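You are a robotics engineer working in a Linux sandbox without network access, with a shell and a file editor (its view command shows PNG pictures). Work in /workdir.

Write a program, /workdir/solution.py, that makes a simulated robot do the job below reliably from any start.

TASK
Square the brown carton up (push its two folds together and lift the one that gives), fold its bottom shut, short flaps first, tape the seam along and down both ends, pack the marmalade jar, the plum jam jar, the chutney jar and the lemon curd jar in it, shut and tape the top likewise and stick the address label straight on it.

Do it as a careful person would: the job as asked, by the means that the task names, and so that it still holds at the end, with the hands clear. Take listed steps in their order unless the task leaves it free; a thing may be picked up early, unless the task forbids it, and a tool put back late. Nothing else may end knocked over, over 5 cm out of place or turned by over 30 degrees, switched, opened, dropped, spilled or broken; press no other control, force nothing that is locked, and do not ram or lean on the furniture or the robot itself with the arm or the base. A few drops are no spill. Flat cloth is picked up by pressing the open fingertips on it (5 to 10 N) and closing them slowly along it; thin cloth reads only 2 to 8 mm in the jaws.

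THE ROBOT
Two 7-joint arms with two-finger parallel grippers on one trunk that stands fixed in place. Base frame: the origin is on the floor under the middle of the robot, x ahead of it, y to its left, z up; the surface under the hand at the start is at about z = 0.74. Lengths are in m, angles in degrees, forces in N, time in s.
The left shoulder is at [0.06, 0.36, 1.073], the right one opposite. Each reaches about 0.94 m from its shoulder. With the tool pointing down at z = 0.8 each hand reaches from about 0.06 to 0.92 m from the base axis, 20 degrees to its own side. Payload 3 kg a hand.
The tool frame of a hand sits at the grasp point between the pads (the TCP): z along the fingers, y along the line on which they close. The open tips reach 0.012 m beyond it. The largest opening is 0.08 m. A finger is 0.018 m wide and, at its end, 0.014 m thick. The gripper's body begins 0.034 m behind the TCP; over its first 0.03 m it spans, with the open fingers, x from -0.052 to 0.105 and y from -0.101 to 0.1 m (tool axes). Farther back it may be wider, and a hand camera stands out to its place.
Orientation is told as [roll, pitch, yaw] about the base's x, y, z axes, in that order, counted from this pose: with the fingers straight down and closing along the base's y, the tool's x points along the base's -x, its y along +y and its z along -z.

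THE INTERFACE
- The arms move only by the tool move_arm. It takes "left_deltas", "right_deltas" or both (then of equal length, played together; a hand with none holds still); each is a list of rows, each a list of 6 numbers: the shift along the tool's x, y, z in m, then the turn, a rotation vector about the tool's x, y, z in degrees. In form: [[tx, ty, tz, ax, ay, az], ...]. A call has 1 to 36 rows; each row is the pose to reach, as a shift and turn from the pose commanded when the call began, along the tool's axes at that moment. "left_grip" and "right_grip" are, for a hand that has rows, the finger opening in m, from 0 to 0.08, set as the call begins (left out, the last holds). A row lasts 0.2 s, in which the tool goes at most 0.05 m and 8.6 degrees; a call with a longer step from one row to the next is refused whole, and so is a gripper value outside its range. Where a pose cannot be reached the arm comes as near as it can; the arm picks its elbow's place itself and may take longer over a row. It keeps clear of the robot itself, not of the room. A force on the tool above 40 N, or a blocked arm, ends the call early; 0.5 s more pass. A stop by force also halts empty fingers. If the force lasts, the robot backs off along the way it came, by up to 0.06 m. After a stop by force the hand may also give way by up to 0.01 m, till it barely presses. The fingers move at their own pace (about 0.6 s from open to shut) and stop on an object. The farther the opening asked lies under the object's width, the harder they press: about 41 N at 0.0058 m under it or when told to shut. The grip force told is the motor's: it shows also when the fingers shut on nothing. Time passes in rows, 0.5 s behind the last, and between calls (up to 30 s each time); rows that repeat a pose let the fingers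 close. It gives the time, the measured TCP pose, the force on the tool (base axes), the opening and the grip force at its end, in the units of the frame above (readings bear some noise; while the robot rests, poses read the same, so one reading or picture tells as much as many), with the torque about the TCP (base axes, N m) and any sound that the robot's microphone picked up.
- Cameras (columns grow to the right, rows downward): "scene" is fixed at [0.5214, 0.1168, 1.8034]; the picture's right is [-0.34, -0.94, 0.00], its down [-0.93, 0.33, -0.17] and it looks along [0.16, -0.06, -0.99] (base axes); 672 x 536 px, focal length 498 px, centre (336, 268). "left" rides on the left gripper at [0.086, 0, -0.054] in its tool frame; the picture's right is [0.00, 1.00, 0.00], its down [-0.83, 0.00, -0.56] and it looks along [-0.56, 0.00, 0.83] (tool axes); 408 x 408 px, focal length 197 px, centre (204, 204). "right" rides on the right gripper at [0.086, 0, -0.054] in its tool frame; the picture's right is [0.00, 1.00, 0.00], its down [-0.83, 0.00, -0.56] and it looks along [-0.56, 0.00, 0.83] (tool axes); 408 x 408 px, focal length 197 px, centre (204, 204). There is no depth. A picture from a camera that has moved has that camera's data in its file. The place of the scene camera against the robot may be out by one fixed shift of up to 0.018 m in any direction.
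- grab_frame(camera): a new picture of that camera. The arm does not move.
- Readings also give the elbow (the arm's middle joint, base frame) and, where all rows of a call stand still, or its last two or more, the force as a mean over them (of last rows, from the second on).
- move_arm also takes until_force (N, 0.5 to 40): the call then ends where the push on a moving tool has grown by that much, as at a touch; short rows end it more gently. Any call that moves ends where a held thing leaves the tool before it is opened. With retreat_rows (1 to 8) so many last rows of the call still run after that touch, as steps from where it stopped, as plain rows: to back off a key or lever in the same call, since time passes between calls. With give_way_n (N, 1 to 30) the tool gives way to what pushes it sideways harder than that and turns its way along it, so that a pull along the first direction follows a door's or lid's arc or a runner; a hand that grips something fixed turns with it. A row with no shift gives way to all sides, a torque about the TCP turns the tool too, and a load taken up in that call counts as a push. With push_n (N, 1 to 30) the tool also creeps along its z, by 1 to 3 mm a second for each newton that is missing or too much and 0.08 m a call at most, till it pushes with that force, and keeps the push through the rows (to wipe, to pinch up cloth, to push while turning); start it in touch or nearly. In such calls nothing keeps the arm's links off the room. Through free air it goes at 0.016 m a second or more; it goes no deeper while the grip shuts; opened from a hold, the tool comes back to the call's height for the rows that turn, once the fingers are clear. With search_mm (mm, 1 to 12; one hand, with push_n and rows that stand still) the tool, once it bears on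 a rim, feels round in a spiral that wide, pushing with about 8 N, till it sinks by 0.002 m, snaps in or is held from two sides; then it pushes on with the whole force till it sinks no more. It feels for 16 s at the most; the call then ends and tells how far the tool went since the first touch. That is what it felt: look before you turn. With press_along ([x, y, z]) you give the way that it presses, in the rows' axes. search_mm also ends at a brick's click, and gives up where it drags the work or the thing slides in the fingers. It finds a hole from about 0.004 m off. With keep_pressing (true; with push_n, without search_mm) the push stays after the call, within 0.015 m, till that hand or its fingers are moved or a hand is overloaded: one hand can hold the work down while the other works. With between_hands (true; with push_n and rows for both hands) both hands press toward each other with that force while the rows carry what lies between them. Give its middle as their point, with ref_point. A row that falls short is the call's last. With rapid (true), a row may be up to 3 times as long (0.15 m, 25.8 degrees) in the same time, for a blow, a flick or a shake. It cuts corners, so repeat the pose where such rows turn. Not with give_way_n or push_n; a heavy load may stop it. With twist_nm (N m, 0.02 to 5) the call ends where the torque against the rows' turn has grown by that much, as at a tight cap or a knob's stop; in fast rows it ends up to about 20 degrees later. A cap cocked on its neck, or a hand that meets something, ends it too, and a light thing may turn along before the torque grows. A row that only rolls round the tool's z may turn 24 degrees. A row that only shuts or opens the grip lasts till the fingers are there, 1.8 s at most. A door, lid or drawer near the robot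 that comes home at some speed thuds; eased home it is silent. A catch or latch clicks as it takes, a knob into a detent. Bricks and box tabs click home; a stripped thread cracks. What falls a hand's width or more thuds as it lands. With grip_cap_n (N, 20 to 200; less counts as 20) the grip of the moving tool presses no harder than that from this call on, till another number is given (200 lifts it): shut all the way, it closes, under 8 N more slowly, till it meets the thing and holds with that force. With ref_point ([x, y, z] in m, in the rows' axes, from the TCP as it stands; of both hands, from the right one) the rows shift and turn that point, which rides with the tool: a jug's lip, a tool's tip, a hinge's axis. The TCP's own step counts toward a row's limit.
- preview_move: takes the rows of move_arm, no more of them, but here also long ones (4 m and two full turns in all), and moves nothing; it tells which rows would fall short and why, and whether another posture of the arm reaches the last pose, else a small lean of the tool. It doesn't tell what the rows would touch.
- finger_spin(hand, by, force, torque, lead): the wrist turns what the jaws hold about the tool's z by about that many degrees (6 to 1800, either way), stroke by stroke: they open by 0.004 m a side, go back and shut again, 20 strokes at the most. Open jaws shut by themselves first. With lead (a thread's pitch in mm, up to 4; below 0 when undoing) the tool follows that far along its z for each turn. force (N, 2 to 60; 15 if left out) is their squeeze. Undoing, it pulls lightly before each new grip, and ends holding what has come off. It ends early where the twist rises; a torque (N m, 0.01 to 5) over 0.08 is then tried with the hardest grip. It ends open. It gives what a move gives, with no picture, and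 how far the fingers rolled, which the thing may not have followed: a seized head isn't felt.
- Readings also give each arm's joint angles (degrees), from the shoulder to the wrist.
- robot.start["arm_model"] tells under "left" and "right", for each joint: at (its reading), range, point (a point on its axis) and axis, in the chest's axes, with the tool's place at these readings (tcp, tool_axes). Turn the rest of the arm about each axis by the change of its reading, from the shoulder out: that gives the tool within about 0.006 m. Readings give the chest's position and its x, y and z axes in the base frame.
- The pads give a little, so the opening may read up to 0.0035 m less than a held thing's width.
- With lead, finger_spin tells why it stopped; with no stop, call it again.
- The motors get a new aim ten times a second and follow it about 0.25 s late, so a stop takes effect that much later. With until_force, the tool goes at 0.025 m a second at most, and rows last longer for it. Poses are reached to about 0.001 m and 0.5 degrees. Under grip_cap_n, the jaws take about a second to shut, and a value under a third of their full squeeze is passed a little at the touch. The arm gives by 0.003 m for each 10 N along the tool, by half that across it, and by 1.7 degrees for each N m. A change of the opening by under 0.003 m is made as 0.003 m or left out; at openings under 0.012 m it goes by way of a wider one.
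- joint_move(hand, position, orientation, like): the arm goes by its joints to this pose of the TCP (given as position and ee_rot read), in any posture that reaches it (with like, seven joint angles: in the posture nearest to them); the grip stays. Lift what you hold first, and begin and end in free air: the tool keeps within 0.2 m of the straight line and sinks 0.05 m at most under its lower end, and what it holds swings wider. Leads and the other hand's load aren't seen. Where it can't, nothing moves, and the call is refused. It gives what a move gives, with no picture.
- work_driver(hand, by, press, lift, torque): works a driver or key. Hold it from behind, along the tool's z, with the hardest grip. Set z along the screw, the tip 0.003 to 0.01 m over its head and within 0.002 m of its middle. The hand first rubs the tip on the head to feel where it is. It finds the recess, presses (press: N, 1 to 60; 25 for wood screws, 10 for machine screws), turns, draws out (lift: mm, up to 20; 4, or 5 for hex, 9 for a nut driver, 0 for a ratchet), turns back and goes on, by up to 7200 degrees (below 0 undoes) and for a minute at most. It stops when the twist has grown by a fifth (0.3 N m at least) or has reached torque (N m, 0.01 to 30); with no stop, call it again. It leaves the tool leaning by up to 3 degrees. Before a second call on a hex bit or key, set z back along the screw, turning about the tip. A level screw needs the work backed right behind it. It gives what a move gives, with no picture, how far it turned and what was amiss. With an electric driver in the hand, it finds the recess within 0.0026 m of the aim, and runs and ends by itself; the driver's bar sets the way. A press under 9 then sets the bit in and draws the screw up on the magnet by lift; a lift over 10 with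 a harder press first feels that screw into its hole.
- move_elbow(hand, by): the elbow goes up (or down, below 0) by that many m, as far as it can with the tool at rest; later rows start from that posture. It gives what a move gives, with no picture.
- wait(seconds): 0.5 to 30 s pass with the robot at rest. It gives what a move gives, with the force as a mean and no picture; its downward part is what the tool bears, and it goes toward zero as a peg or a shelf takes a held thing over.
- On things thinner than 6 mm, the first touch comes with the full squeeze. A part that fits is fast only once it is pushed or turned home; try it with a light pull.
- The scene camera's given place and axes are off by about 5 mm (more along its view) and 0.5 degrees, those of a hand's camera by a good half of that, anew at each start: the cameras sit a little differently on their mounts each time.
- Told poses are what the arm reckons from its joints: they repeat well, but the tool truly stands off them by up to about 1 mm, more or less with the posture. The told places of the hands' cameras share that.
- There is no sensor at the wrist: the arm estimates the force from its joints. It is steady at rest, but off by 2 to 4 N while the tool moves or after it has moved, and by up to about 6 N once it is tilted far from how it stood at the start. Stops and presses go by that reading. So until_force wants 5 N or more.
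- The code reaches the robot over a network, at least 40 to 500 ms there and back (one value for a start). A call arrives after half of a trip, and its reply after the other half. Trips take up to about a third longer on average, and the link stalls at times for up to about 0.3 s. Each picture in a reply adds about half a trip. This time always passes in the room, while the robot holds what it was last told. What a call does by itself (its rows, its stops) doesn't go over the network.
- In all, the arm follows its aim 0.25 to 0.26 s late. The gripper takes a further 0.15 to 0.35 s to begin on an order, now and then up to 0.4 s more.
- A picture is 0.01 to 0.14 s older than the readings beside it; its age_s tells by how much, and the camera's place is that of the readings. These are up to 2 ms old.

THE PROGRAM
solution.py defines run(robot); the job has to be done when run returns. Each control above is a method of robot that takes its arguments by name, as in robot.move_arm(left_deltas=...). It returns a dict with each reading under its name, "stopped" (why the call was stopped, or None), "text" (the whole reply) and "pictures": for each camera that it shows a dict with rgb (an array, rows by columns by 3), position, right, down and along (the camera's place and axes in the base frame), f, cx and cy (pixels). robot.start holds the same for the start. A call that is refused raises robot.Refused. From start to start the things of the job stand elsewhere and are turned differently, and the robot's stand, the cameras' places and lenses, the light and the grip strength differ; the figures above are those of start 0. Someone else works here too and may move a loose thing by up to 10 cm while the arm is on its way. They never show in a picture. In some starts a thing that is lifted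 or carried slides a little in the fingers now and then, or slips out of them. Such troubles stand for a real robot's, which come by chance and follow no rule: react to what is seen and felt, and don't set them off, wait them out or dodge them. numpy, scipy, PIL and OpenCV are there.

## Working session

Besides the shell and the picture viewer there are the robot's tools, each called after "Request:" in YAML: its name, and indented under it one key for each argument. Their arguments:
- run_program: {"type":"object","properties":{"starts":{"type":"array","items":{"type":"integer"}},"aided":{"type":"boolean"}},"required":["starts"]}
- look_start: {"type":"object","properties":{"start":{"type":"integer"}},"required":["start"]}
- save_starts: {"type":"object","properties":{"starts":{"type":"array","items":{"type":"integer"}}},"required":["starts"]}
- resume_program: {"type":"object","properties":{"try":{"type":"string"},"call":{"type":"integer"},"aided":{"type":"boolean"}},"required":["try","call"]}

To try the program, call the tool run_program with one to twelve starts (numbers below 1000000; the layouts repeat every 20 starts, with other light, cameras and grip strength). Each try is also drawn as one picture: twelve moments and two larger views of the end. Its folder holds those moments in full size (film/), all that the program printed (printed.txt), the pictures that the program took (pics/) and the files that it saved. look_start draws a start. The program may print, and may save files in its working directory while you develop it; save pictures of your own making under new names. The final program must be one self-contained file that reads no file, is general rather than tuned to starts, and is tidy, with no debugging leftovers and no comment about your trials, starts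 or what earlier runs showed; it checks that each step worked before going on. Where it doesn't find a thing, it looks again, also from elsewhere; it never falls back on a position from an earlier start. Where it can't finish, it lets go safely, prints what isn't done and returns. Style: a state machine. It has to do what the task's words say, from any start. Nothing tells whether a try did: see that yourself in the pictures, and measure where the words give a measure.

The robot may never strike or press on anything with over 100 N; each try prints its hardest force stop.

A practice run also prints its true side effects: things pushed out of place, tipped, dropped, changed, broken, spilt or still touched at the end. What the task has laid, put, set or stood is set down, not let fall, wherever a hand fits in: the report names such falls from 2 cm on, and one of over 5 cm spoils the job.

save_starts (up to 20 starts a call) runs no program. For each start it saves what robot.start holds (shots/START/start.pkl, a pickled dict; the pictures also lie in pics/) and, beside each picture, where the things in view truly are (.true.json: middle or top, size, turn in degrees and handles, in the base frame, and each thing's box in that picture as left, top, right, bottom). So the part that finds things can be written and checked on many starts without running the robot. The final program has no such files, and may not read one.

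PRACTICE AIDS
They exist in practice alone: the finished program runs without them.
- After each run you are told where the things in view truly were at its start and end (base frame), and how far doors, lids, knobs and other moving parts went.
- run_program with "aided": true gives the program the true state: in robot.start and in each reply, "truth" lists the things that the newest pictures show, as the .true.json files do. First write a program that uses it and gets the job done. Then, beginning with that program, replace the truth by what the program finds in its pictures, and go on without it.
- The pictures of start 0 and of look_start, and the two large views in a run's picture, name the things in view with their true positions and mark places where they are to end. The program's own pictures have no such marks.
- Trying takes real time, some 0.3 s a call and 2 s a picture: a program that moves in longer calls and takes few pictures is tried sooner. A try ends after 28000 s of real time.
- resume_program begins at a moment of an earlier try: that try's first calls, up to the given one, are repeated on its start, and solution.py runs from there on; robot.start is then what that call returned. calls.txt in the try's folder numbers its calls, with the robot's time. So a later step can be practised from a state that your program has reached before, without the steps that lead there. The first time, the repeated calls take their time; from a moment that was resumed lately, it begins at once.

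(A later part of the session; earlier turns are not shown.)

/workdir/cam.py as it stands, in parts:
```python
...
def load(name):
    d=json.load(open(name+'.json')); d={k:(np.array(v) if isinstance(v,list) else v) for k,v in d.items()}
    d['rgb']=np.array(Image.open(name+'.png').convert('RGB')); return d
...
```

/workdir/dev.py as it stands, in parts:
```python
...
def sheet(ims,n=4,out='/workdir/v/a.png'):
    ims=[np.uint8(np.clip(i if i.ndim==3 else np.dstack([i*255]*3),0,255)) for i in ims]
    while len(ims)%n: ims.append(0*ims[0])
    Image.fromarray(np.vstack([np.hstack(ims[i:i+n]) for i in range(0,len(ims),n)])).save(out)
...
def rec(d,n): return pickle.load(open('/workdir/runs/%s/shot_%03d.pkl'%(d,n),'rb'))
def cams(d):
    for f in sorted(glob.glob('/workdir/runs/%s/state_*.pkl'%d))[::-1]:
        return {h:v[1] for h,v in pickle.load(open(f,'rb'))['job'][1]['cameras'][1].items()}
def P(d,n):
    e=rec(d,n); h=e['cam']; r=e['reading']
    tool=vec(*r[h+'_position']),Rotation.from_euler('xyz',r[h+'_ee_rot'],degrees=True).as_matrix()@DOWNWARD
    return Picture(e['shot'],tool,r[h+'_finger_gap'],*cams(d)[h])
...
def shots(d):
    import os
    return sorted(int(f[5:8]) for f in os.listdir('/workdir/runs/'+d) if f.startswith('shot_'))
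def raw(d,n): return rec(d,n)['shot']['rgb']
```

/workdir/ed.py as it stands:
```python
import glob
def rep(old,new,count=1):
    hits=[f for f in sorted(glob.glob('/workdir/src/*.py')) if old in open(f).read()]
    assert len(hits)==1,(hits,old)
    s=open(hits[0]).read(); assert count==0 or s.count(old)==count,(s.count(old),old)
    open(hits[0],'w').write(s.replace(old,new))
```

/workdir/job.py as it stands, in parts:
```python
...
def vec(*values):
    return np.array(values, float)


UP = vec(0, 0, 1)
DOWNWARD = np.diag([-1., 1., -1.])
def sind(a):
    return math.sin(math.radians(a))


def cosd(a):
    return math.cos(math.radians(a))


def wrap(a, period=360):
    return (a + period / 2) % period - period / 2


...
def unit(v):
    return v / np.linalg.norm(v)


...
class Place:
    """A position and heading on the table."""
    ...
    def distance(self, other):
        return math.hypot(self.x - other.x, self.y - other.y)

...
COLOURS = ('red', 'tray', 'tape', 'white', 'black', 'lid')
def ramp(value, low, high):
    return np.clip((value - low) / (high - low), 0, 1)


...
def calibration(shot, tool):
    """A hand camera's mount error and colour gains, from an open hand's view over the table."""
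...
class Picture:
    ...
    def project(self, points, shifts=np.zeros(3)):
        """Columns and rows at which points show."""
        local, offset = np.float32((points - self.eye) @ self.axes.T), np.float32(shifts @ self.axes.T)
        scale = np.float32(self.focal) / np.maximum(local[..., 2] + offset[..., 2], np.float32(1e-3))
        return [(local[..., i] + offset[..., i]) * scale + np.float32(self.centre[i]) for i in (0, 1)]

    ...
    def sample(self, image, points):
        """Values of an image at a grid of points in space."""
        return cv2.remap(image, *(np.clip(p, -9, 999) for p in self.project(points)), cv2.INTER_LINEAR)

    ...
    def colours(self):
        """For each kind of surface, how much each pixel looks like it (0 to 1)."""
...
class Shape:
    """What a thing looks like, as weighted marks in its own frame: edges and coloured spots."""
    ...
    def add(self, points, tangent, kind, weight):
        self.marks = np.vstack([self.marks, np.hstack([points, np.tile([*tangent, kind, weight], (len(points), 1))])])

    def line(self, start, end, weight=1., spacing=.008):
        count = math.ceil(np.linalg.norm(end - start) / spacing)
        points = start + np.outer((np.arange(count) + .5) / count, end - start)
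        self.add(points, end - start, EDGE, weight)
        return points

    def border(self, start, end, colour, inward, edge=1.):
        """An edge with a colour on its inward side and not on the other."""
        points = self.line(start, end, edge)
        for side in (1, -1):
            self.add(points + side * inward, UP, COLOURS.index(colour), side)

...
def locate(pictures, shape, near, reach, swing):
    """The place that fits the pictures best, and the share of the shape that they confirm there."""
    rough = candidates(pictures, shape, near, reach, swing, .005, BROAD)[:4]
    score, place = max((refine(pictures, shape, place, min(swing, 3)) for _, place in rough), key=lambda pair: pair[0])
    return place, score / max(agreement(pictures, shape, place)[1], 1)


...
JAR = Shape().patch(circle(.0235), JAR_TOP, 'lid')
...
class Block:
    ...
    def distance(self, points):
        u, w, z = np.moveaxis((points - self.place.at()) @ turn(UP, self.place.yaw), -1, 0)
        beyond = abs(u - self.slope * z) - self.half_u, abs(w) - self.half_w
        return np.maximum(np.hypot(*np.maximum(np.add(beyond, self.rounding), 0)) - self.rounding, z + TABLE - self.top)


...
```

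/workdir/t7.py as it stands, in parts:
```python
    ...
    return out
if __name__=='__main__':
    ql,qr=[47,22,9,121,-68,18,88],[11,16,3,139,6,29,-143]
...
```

```bash
cd /workdir; ls runs | tail -12; python3 - <<'E'
from dev import *
for d in ('070_start46','070_start9'):
    print(d,shots(d))
    for n in shots(d)[-6:]:
        e=rec(d,n); print(n,e['tag'],np.round(e['reading']['left_position'],3),[(k,np.round(v.get('middle',v.get('top',0)),3).tolist()) for k,v in e['truth'].items() if 'jar' in k])
e=rec('070_start46',shots('070_start46')[-6])
for k,v in e['truth'].items():
    if 'jar' in k: print(v)
sheet([raw(d,n) for d in ('070_start46','070_start9') for n in shots(d)[-6:]],4)
E
```

```text
067_start16
067_start17
067_start20
067_start23
067_start30
067_start31
068_start15
069_start15
070_start25
070_start3
070_start46
070_start9
070_start46 [2, 4, 7, 17, 27, 37, 47, 49, 51, 53, 55, 57]
47 survey [0.364 0.184 1.05 ] [('marmalade jar', 0), ('plum jam jar', 0), ('chutney jar', 0), ('lemon curd jar', 0)]
49 survey [0.477 0.25  0.909] [('marmalade jar', 0), ('plum jam jar', 0), ('chutney jar', 0), ('lemon curd jar', 0)]
51 survey [0.415 0.156 0.91 ] [('marmalade jar', 0), ('plum jam jar', 0), ('chutney jar', 0), ('lemon curd jar', 0)]
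53 survey [0.384 0.262 0.91 ] [('marmalade jar', 0), ('plum jam jar', 0), ('chutney jar', 0), ('lemon curd jar', 0)]
55 survey [0.375 0.076 0.91 ] [('marmalade jar', 0), ('plum jam jar', 0), ('chutney jar', 0), ('lemon curd jar', 0)]
57 survey [0.38 0.2  1.2 ] [('marmalade jar', 0), ('plum jam jar', 0), ('chutney jar', 0), ('lemon curd jar', 0)]
070_start9 [2, 4, 7, 17, 27, 37, 47, 49, 51, 53, 55, 57]
47 survey [0.369 0.18  1.05 ] [('marmalade jar', 0), ('plum jam jar', 0), ('chutney jar', 0), ('lemon curd jar', 0)]
49 survey [0.476 0.295 0.909] [('marmalade jar', 0), ('plum jam jar', 0), ('chutney jar', 0), ('lemon curd jar', 0)]
51 survey [0.398 0.162 0.91 ] [('marmalade jar', 0), ('plum jam jar', 0), ('chutney jar', 0), ('lemon curd jar', 0)]
53 survey [0.362 0.288 0.91 ] [('marmalade jar', 0), ('plum jam jar', 0), ('chutney jar', 0), ('lemon curd jar', 0)]
55 survey [0.379 0.023 0.91 ] [('marmalade jar', 0), ('plum jam jar', 0), ('chutney jar', 0), ('lemon curd jar', 0)]
57 survey [0.379 0.2   1.2  ] [('marmalade jar', 0), ('plum jam jar', 0), ('chutney jar', 0), ('lemon curd jar', 0)]
{'name': 'marmalade jar', 'centre': [0.461, 0.272, 0.764], 'size': [0.047, 0.047, 0.054], 'yaw': -68.0, 'tilt': 90, 'foot_top_z': [0.736, 0.791]}
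{'name': 'plum jam jar', 'centre': [0.386, 0.154, 0.768], 'size': [0.047, 0.047, 0.054], 'yaw': -32.0, 'tilt': 90, 'foot_top_z': [0.743, 0.792]}
{'name': 'chutney jar', 'centre': [0.372, 0.264, 0.764], 'size': [0.047, 0.047, 0.054], 'yaw': -46.0, 'tilt': 90, 'foot_top_z': [0.731, 0.796]}
{'name': 'lemon curd jar', 'centre': [0.404, 0.066, 0.768], 'size': [0.047, 0.047, 0.054], 'yaw': -42.0, 'tilt': 90, 'foot_top_z': [0.739, 0.796]}
```

View /workdir/v/a.png

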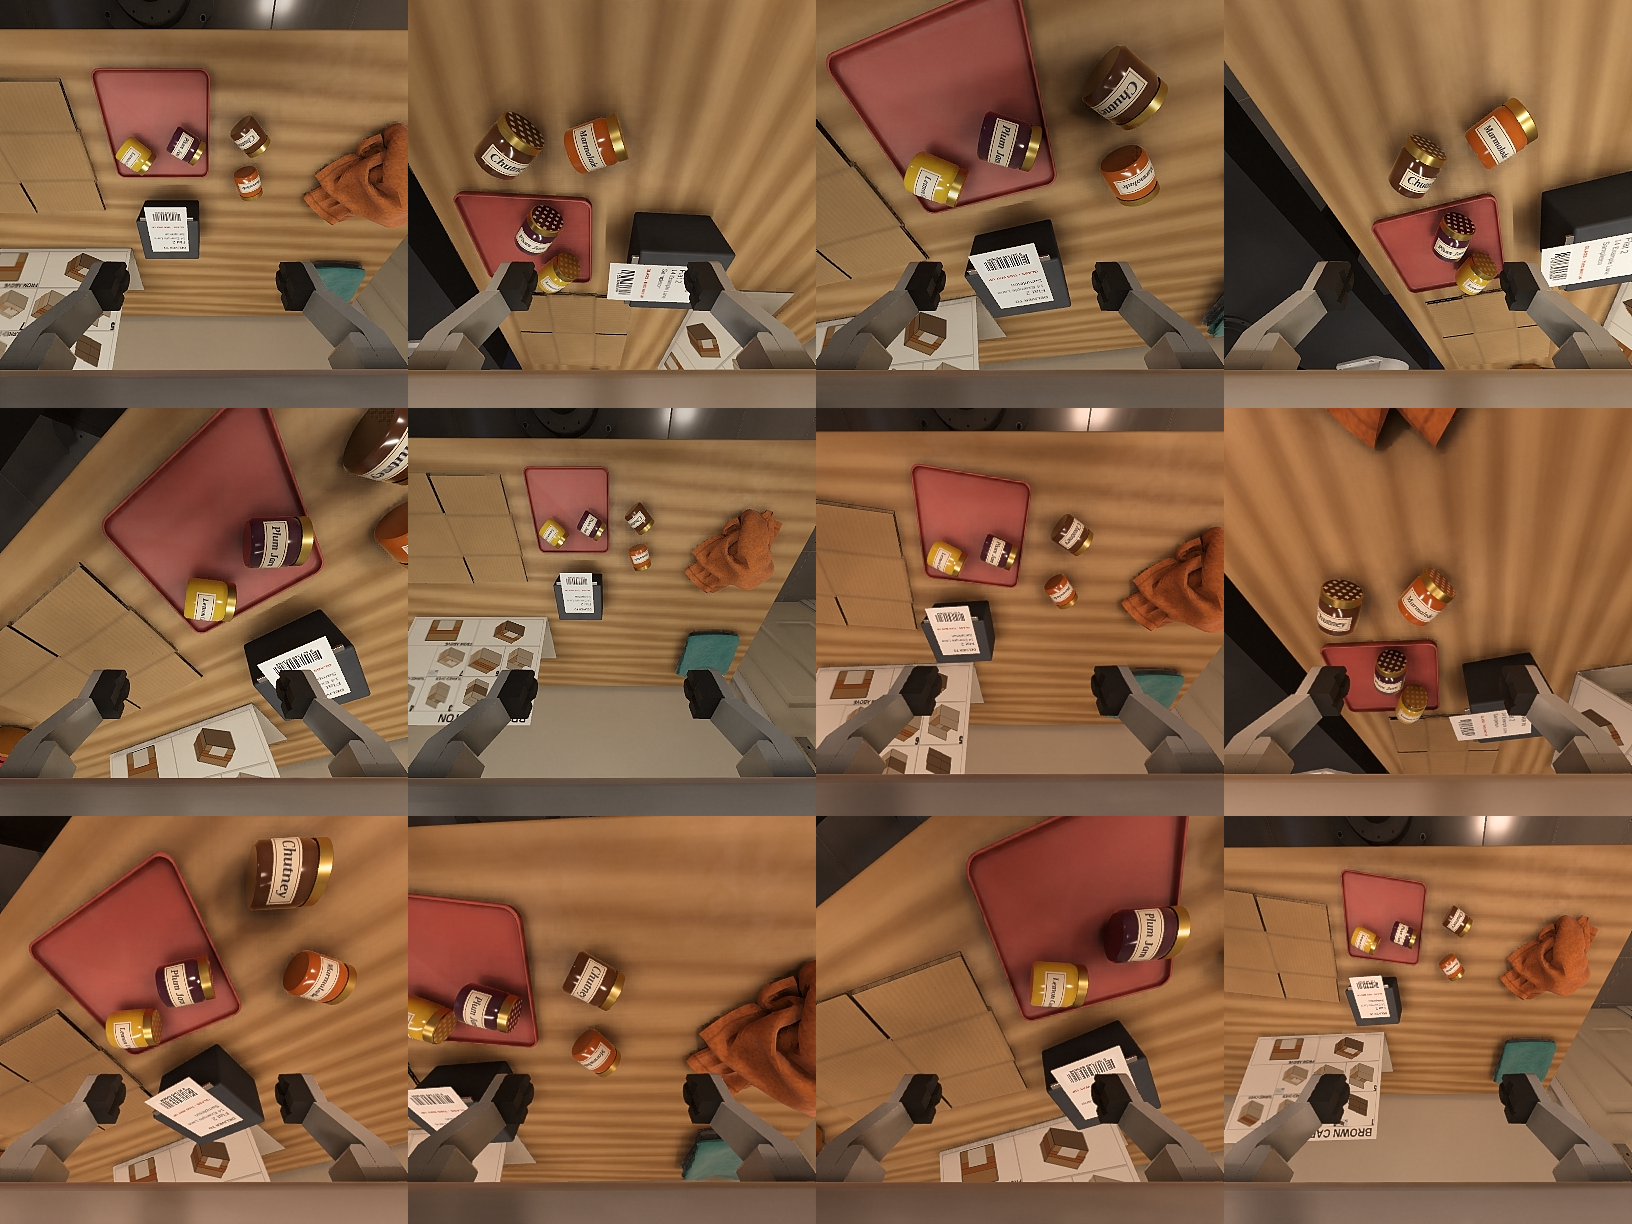

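```bash
cd /workdir; python3 - <<'E'
from dev import *
ims=[]
for d,n in (('070_start46',49),('070_start46',51),('070_start9',51),('070_start9',47)):
    p=P(d,n); e=rec(d,n)
    for k,v in e['truth'].items():
        if 'jar' in k:
            c=vec(*v['centre'])
            a=np.linspace(-.05,.05,300)
            # view plane normal to the ray
            r=unit(c-p.eye); e1=unit(np.cross(r,vec(1,0,0))); e2=np.cross(r,e1)
            pts=c+a[None,:,None]*e1+a[:,None,None]*e2
            ims.append(p.sample(p.rgb,pts))
            print(d,n,k,v['yaw'],np.round(np.linalg.norm(c-p.eye),3))
sheet(ims,4)
E
```

```text
Traceback (most recent call last):
  File "<stdin>", line 4, in <module>
  File "/workdir/dev.py", line 41, in P
    return Picture(e['shot'],tool,r[h+'_finger_gap'],*cams(d)[h])
                                                      ~~~~~~~^^^
KeyError: 'left'
```

View /workdir/v/a.png

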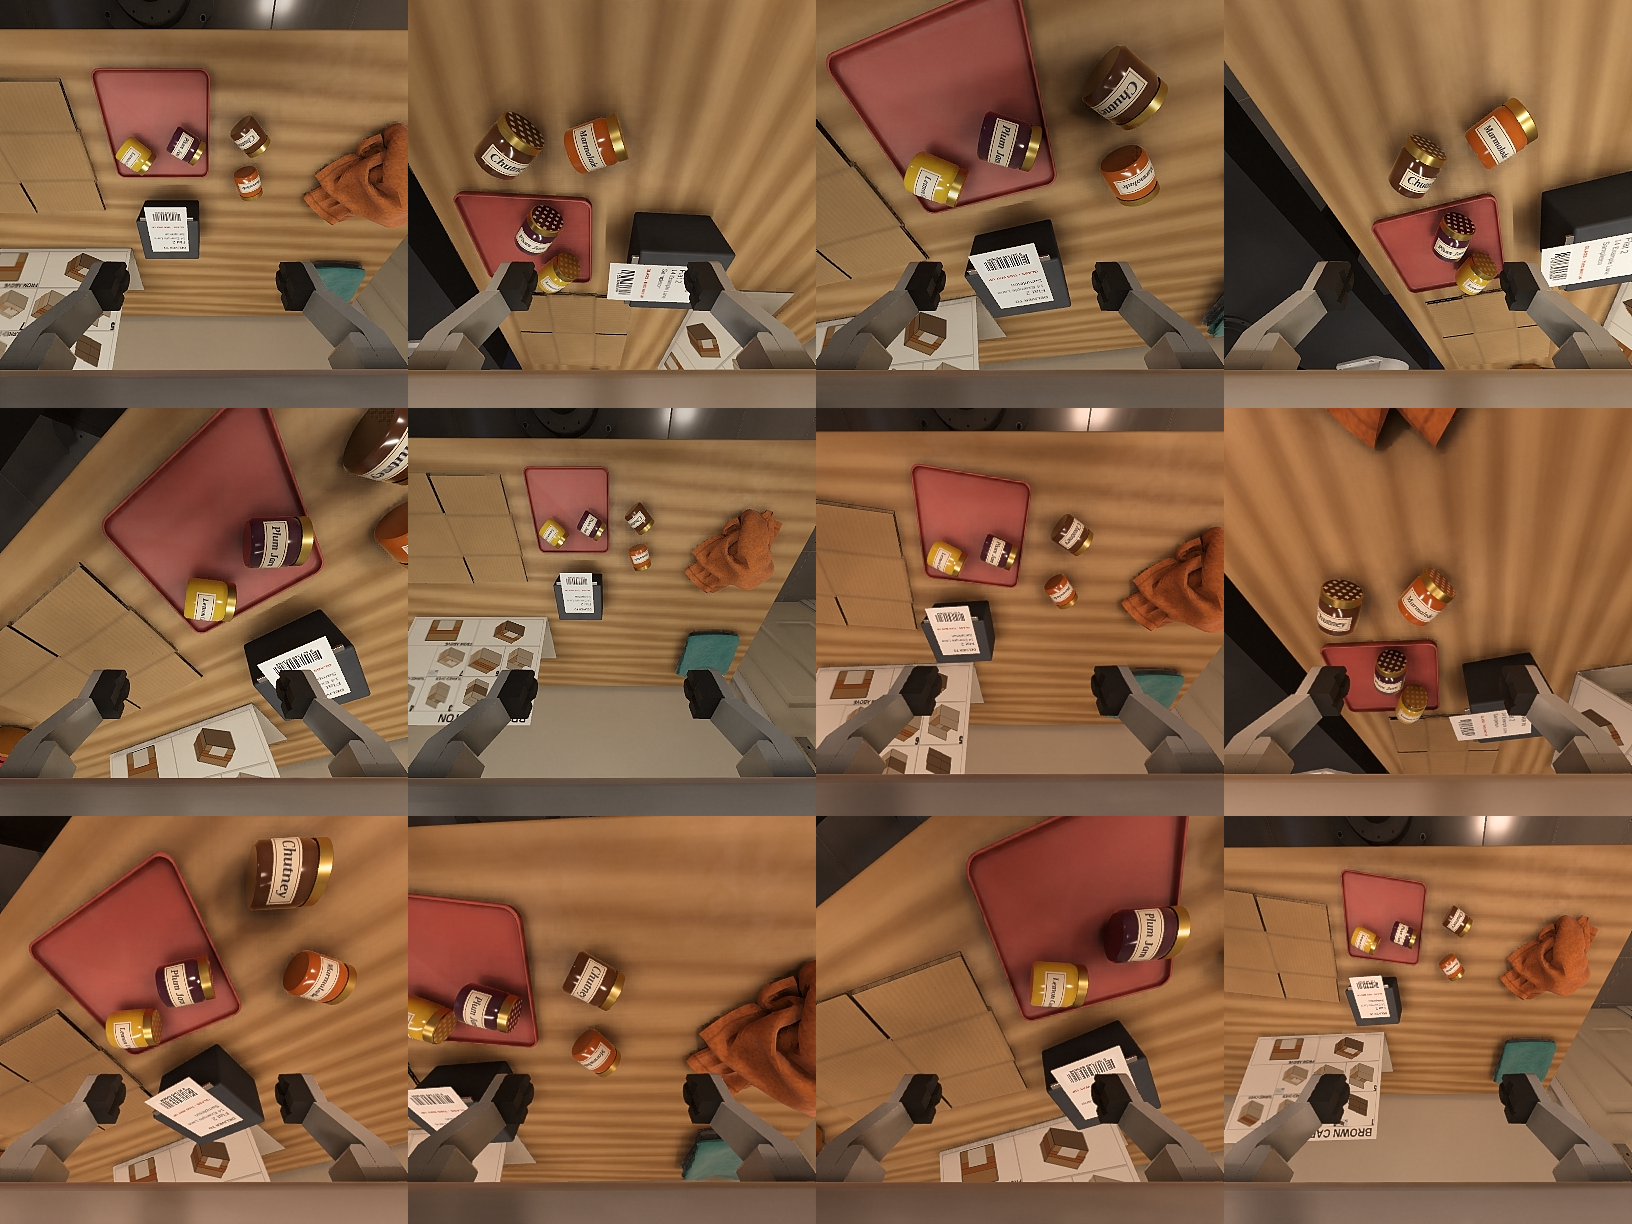

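```bash
cd /workdir; python3 - <<'E'
s=open('dev.py').read()
a=s.index('def cams(d):'); b=s.index('def P(d,n)')
s=s[:a]+'''def toolr(r,h): return vec(*r[h+'_position']),Rotation.from_euler('xyz',r[h+'_ee_rot'],degrees=True).as_matrix()@DOWNWARD
def cams(d):
    c={}
    for f in sorted(glob.glob('/workdir/runs/%s/state_*.pkl'%d))[::-1][:1]:
        c={h:v[1] for h,v in pickle.load(open(f,'rb'))['job'][1]['cameras'][1].items()}
    for n in shots(d)[:2] if len(c)<2 else ():
        e=rec(d,n); c.setdefault(e['cam'],calibration(e['shot'],toolr(e['reading'],e['cam'])))
    return c
'''+s[b:]
open('dev.py','w').write(s)
E
python3 - <<'E'
from dev import *
ims=[]
for d,n in (('070_start46',49),('070_start46',51),('070_start9',51)):
    p=P(d,n); e=rec(d,n)
    for k,v in e['truth'].items():
        if 'jar' in k:
            c=vec(*v['centre'])
            a=np.linspace(-.05,.05,300)
            # view plane normal to the ray
            r=unit(c-p.eye); e1=unit(np.cross(r,vec(1,0,0))); e2=np.cross(r,e1)
            pts=c+a[None,:,None]*e1+a[:,None,None]*e2
            ims.append(p.sample(p.rgb,pts))
            print(d,n,k,v['yaw'],np.round(np.linalg.norm(c-p.eye),3))
sheet(ims,4)
E
```

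```text
070_start46 49 marmalade jar -68.0 0.209
070_start46 49 plum jam jar -32.0 0.281
070_start46 49 chutney jar -46.0 0.234
070_start46 49 lemon curd jar -42.0 0.341
070_start46 51 marmalade jar -68.0 0.254
070_start46 51 plum jam jar -32.0 0.205
070_start46 51 chutney jar -46.0 0.22
070_start46 51 lemon curd jar -42.0 0.238
070_start9 51 marmalade jar -52.0 0.247
070_start9 51 plum jam jar -22.0 0.213
070_start9 51 chutney jar -33.0 0.209
070_start9 51 lemon curd jar -30.0 0.257
```

View /workdir/v/a.png

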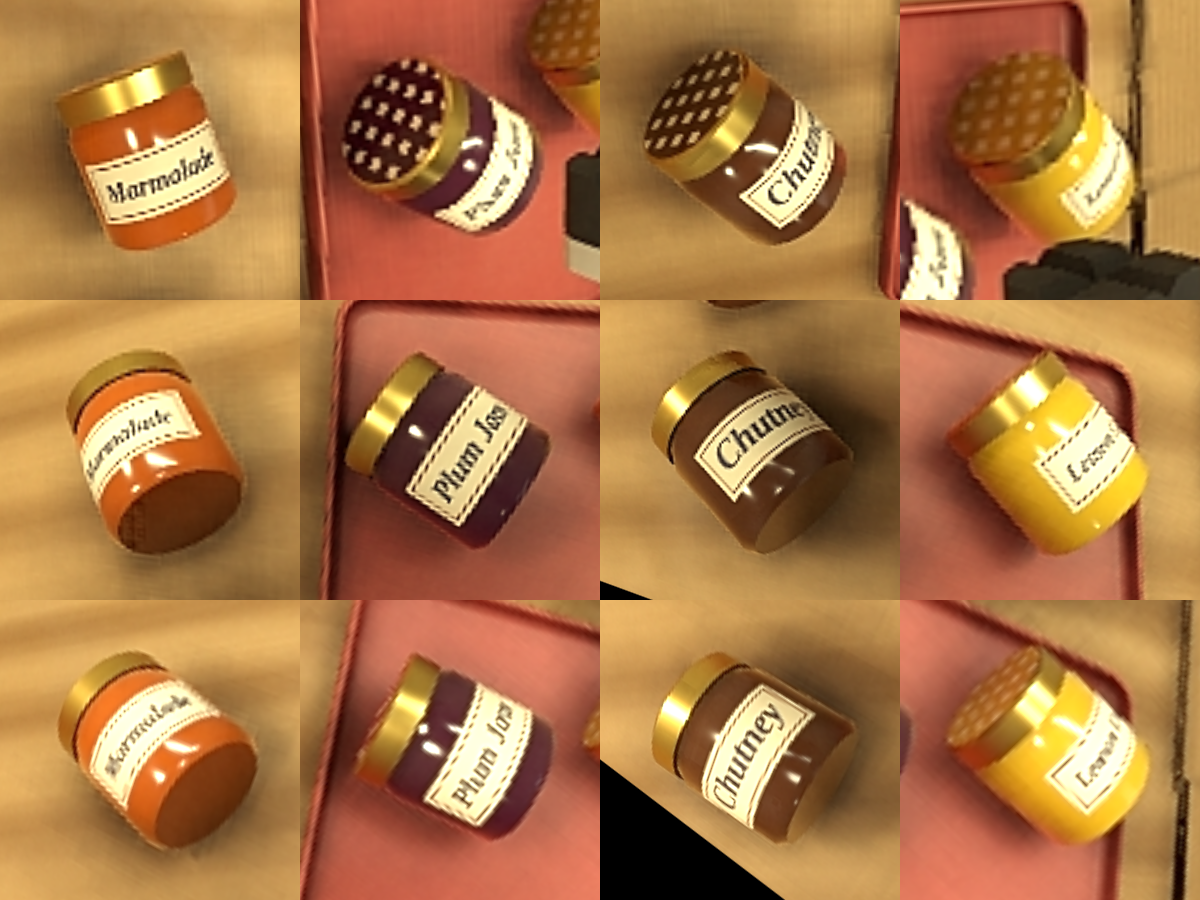

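```bash
cd /workdir
python3 - <<'E'
from ed import rep
rep("COLOURS = ('red', 'tray', 'tape', 'white', 'black', 'lid')","COLOURS = ('red', 'tray', 'tape', 'white', 'lid', 'gold', 'jam')")
rep("""                 'black': ramp(red, 125, 95) * ramp(warm, .3, .15),
                 'lid': checks}""","""                 'lid': checks,
                 'gold': ramp(warm, .5, .35) * ramp(yellow, .75, 1),
                 'jam': ramp(np.hypot(warm - .27, yellow - .58), .15, .3) * ramp(np.hypot(warm - .7, yellow - .17), .2, .35)}""")
E
grep -n "'black'" src/*.py
python3 - <<'E'
from dev import *
ims=[]
for d,n in (('070_start46',51),('070_start9',57),('065_start10',222),('070_start3',shots('070_start3')[-1])):
    p=P(d,n); ims+=[p.rgb,p.colours['jam'],p.colours['gold'],p.colours['lid']]
sheet(ims,4)
E
```

```text
(no output)
```

View /workdir/v/a.png

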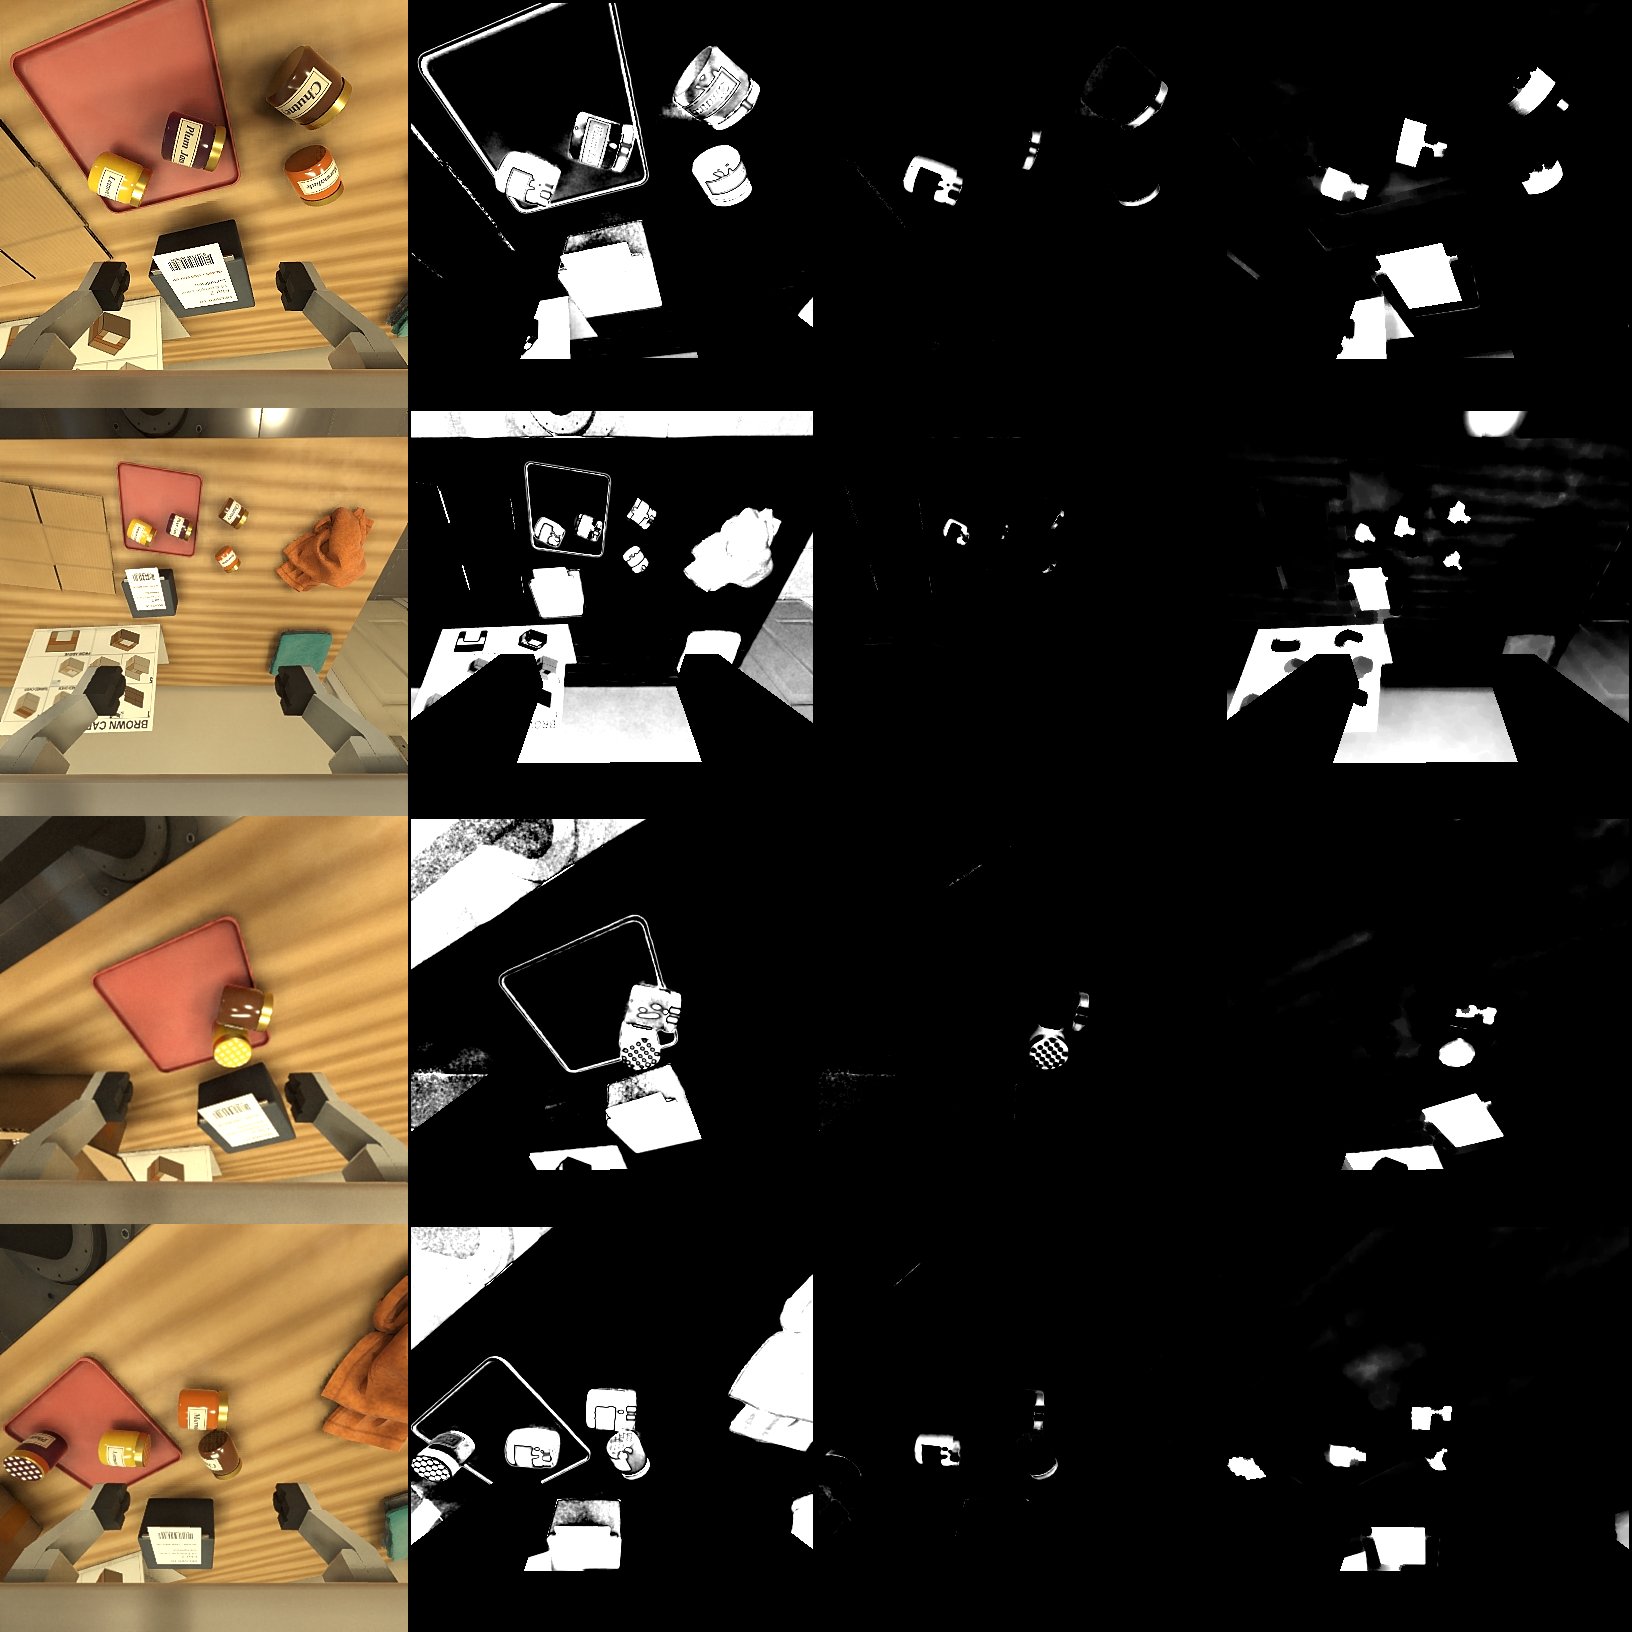

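```bash
cd /workdir; cat > t11.py <<'E'
from dev import *
import time
from itertools import pairwise
class Cylinder(Shape):
    def __init__(self, height, axis):
        self.middle, self.axis = UP * height, axis
        self.marks = self.seen_from(vec(.1, .1, 2))
    def seen_from(self, eye):
        sight = unit(eye - self.middle)
        side = unit(np.cross(self.axis, sight))
        front, lid_shows = np.cross(side, self.axis), np.sign(sight @ self.axis)
        def arc(station, way, radius=.0232):
            return [self.middle + station * self.axis + radius * (side * cosd(a) + way * front * sind(a)) for a in range(0, 181, 20)]
        shape, rim = Shape(), arc(.027, -lid_shows) + arc(-.026, lid_shows, .022)[::-1]
        for start, end in pairwise(rim + rim[:1]):
            shape.border(start, end, 'jam', .004 * lid_shows * unit(np.cross(sight, end - start)))
        for start, end in pairwise(arc(.017, 1)[1:-1]):
            shape.border(start, end, 'gold', .005 * self.axis)
        for start, end in pairwise(arc(.027 * lid_shows, 1)[1:-1]):
            shape.line(start, end)
        if lid_shows>0:
            shape.add(np.array(arc(.027,1,.013)[::2]+arc(.027,-1,.013)[1::2]),UP,COLOURS.index('lid'),sight@self.axis)
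        return shape.marks
LY=Cylinder(.766,vec(1,0,0)); ST=Cylinder(.771,UP)
if __name__=='__main__':
  for d in ('070_start46','070_start9','070_start3','070_start25','065_start10'):
    for n in shots(d):
        e=rec(d,n)
        J={k:v for k,v in e['truth'].items() if 'jar' in k and v.get('tilt',0)>60}
        if not J or e['cam']!='left' or d[:3]=='070' and d[-1] in '35' and n>110: continue
        p=P(d,n)
        for k,v in J.items():
            c=vec(*v['centre']); x,y=p.project(c[None])
            if not(20<x[0]<390 and 20<y[0]<300) or p.sample(p.clear,c[None,None])[0,0]<1: continue
            near=Place(c[0]+.006,c[1]-.004,0)
            t=time.time()
            a,q=locate([p],LY,near,.015,180); b,qb=locate([p],LY,replace(a,yaw=a.yaw+180),.01,25); s,qs=locate([p],ST,near,.02,0); u,qu=locate([p],JAR,near,.03,0)
            print(d[4:],n,k[:5],'dist %.2f'%np.linalg.norm(c-p.eye),'err %.3f yaw %4.0f (%4.0f) q %.2f rev %.2f  standing %.2f lid %.2f'%(a.distance(Place(*c[:2])),wrap(a.yaw),v['yaw'],q,qb,qs,qu))
E
python3 t11.py
```

```text
start46 17 marma dist 0.28 err 0.001 yaw -160 ( -68) q 0.39 rev -0.03  standing 0.23 lid 0.26
start46 27 marma dist 0.37 err 0.004 yaw -154 ( -68) q 0.37 rev -0.02  standing 0.19 lid 0.36
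start46 27 chutn dist 0.31 err 0.003 yaw -138 ( -46) q 0.36 rev 0.06  standing 0.24 lid 0.27
start46 37 marma dist 0.32 err 0.004 yaw -158 ( -68) q 0.40 rev -0.02  standing 0.21 lid 0.29
start46 37 plum  dist 0.23 err 0.001 yaw -122 ( -32) q 0.34 rev 0.11  standing 0.25 lid 0.31
start46 47 marma dist 0.40 err 0.002 yaw -158 ( -68) q 0.42 rev 0.01  standing 0.35 lid 0.34
start46 47 plum  dist 0.35 err 0.001 yaw -122 ( -32) q 0.28 rev 0.17  standing 0.14 lid 0.35
start46 47 chutn dist 0.36 err 0.002 yaw -136 ( -46) q 0.35 rev 0.05  standing 0.27 lid 0.26
start46 47 lemon dist 0.38 err 0.002 yaw -136 ( -42) q 0.33 rev 0.21  standing 0.20 lid 0.31
start46 49 marma dist 0.21 err 0.002 yaw   23 ( -68) q 0.46 rev 0.04  standing 0.20 lid 0.34
start46 49 plum  dist 0.28 err 0.001 yaw   58 ( -32) q 0.37 rev 0.09  standing 0.26 lid 0.30
start46 49 chutn dist 0.23 err 0.002 yaw   44 ( -46) q 0.43 rev 0.07  standing 0.31 lid 0.27
start46 49 lemon dist 0.34 err 0.002 yaw   45 ( -42) q 0.30 rev -0.02  standing 0.22 lid 0.25
start46 51 marma dist 0.25 err 0.001 yaw -158 ( -68) q 0.41 rev -0.02  standing 0.29 lid 0.25
start46 51 plum  dist 0.20 err 0.001 yaw -122 ( -32) q 0.25 rev 0.24  standing 0.22 lid 0.34
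start46 51 chutn dist 0.22 err 0.001 yaw -136 ( -46) q 0.35 rev 0.05  standing 0.23 lid 0.21
start46 51 lemon dist 0.24 err 0.002 yaw   46 ( -42) q 0.32 rev 0.19  standing 0.21 lid 0.36
start46 53 marma dist 0.22 err 0.002 yaw -160 ( -68) q 0.45 rev 0.19  standing 0.25 lid 0.36
start46 53 plum  dist 0.27 err 0.000 yaw   59 ( -32) q 0.32 rev 0.01  standing 0.19 lid 0.32
start46 53 chutn dist 0.22 err 0.001 yaw   44 ( -46) q 0.41 rev 0.05  standing 0.28 lid 0.25
start46 53 lemon dist 0.34 err 0.002 yaw   46 ( -42) q 0.33 rev 0.03  standing 0.28 lid 0.33
start46 55 plum  dist 0.21 err 0.001 yaw -126 ( -32) q 0.33 rev 0.15  standing 0.18 lid 0.31
start46 55 lemon dist 0.23 err 0.001 yaw -135 ( -42) q 0.42 rev 0.19  standing 0.22 lid 0.29
start46 57 marma dist 0.52 err 0.001 yaw -159 ( -68) q 0.40 rev 0.03  standing 0.29 lid 0.34
start46 57 plum  dist 0.50 err 0.002 yaw -122 ( -32) q 0.25 rev 0.20  standing 0.16 lid 0.37
start46 57 chutn dist 0.50 err 0.001 yaw -135 ( -46) q 0.34 rev 0.06  standing 0.26 lid 0.29
start46 57 lemon dist 0.52 err 0.003 yaw -142 ( -42) q 0.29 rev 0.23  standing 0.24 lid 0.32
start9 17 marma dist 0.27 err 0.002 yaw -143 ( -52) q 0.38 rev -0.02  standing 0.29 lid 0.25
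start9 27 marma dist 0.36 err 0.002 yaw -142 ( -52) q 0.39 rev -0.03  standing 0.23 lid 0.45
start9 27 chutn dist 0.31 err 0.003 yaw -122 ( -33) q 0.36 rev -0.01  standing 0.28 lid 0.30
start9 37 marma dist 0.32 err 0.003 yaw -141 ( -52) q 0.39 rev -0.06  standing 0.23 lid 0.24
start9 37 plum  dist 0.23 err 0.001 yaw -111 ( -22) q 0.36 rev 0.07  standing 0.27 lid 0.35
start9 47 marma dist 0.39 err 0.001 yaw -141 ( -52) q 0.42 rev 0.01  standing 0.30 lid 0.35
start9 47 plum  dist 0.35 err 0.003 yaw -113 ( -22) q 0.29 rev 0.17  standing 0.20 lid 0.40
start9 47 chutn dist 0.36 err 0.002 yaw -122 ( -33) q 0.34 rev 0.00  standing 0.26 lid 0.33
start9 47 lemon dist 0.38 err 0.002 yaw   60 ( -30) q 0.29 rev 0.20  standing 0.23 lid 0.32
start9 49 marma dist 0.23 err 0.001 yaw   38 ( -52) q 0.40 rev -0.01  standing 0.26 lid 0.37
start9 49 plum  dist 0.32 err 0.002 yaw   65 ( -22) q 0.31 rev -0.01  standing 0.25 lid 0.31
start9 49 chutn dist 0.26 err 0.002 yaw   56 ( -33) q 0.42 rev 0.03  standing 0.25 lid 0.20
start9 49 lemon dist 0.38 err 0.002 yaw   65 ( -30) q 0.26 rev 0.03  standing 0.23 lid 0.29
start9 51 marma dist 0.25 err 0.002 yaw -143 ( -52) q 0.39 rev -0.01  standing 0.26 lid 0.34
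start9 51 plum  dist 0.21 err 0.002 yaw   69 ( -22) q 0.43 rev 0.10  standing 0.22 lid 0.34
start9 51 chutn dist 0.21 err 0.001 yaw -123 ( -33) q 0.32 rev 0.07  standing 0.26 lid 0.29
start9 51 lemon dist 0.26 err 0.002 yaw   60 ( -30) q 0.32 rev 0.00  standing 0.22 lid 0.37
start9 53 marma dist 0.28 err 0.002 yaw -141 ( -52) q 0.40 rev 0.05  standing 0.20 lid 0.35
start9 53 plum  dist 0.27 err 0.002 yaw   67 ( -22) q 0.29 rev -0.01  standing 0.18 lid 0.43
start9 53 chutn dist 0.22 err 0.000 yaw -122 ( -33) q 0.44 rev 0.17  standing 0.24 lid 0.33
start9 55 plum  dist 0.23 err 0.002 yaw -112 ( -22) q 0.37 rev 0.10  standing 0.23 lid 0.38
start9 55 lemon dist 0.22 err 0.001 yaw -119 ( -30) q 0.45 rev 0.12  standing 0.24 lid 0.33
start9 57 marma dist 0.52 err 0.002 yaw -142 ( -52) q 0.37 rev 0.03  standing 0.27 lid 0.35
start9 57 plum  dist 0.50 err 0.009 yaw -117 ( -22) q 0.24 rev 0.19  standing 0.20 lid 0.37
start9 57 chutn dist 0.50 err 0.002 yaw -122 ( -33) q 0.33 rev 0.01  standing 0.30 lid 0.36
start9 57 lemon dist 0.52 err 0.002 yaw   58 ( -30) q 0.26 rev 0.13  standing 0.23 lid 0.35
start3 27 chutn dist 0.31 err 0.005 yaw  175 ( -95) q 0.25 rev 0.10  standing 0.19 lid 0.26
start3 37 marma dist 0.31 err 0.004 yaw -156 ( -68) q 0.40 rev 0.01  standing 0.22 lid 0.27
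start3 37 chutn dist 0.35 err 0.006 yaw  176 ( -95) q 0.27 rev 0.01  standing 0.11 lid 0.37
start3 37 lemon dist 0.26 err 0.002 yaw -126 ( -35) q 0.42 rev 0.07  standing 0.26 lid 0.39
start25 17 marma dist 0.28 err 0.003 yaw -166 ( -77) q 0.39 rev -0.01  standing 0.19 lid 0.26
start25 27 marma dist 0.37 err 0.005 yaw -161 ( -77) q 0.35 rev 0.04  standing 0.17 lid 0.44
start25 27 chutn dist 0.31 err 0.004 yaw -152 ( -60) q 0.35 rev 0.04  standing 0.19 lid 0.30
start25 37 marma dist 0.32 err 0.006 yaw -166 ( -77) q 0.39 rev 0.04  standing 0.21 lid 0.31
start25 37 plum  dist 0.22 err 0.002 yaw -114 ( -24) q 0.40 rev 0.06  standing 0.25 lid 0.31
start25 66 lemon dist 0.26 err 0.003 yaw -127 ( -35) q 0.43 rev 0.02  standing 0.20 lid 0.21
start10 222 chutn dist 0.23 err 0.005 yaw -134 ( 104) q 0.27 rev 0.05  standing 0.31 lid 0.58
start10 237 chutn dist 0.23 err 0.005 yaw -128 ( 104) q 0.28 rev 0.03  standing 0.32 lid 0.60
start10 239 chutn dist 0.41 err 0.006 yaw -126 ( 104) q 0.26 rev 0.04  standing 0.13 lid 0.57
start10 252 chutn dist 0.23 err 0.004 yaw -128 ( 104) q 0.28 rev 0.05  standing 0.29 lid 0.57
start10 254 chutn dist 0.49 err 0.001 yaw -126 ( 104) q 0.28 rev 0.18  standing 0.18 lid 0.70
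start10 269 chutn dist 0.23 err 0.004 yaw -128 ( 104) q 0.27 rev 0.06  standing 0.30 lid 0.58
start10 284 chutn dist 0.23 err 0.004 yaw -129 ( 104) q 0.27 rev 0.05  standing 0.29 lid 0.58
start10 286 chutn dist 0.41 err 0.006 yaw -126 ( 104) q 0.28 rev 0.05  standing 0.14 lid 0.58
```

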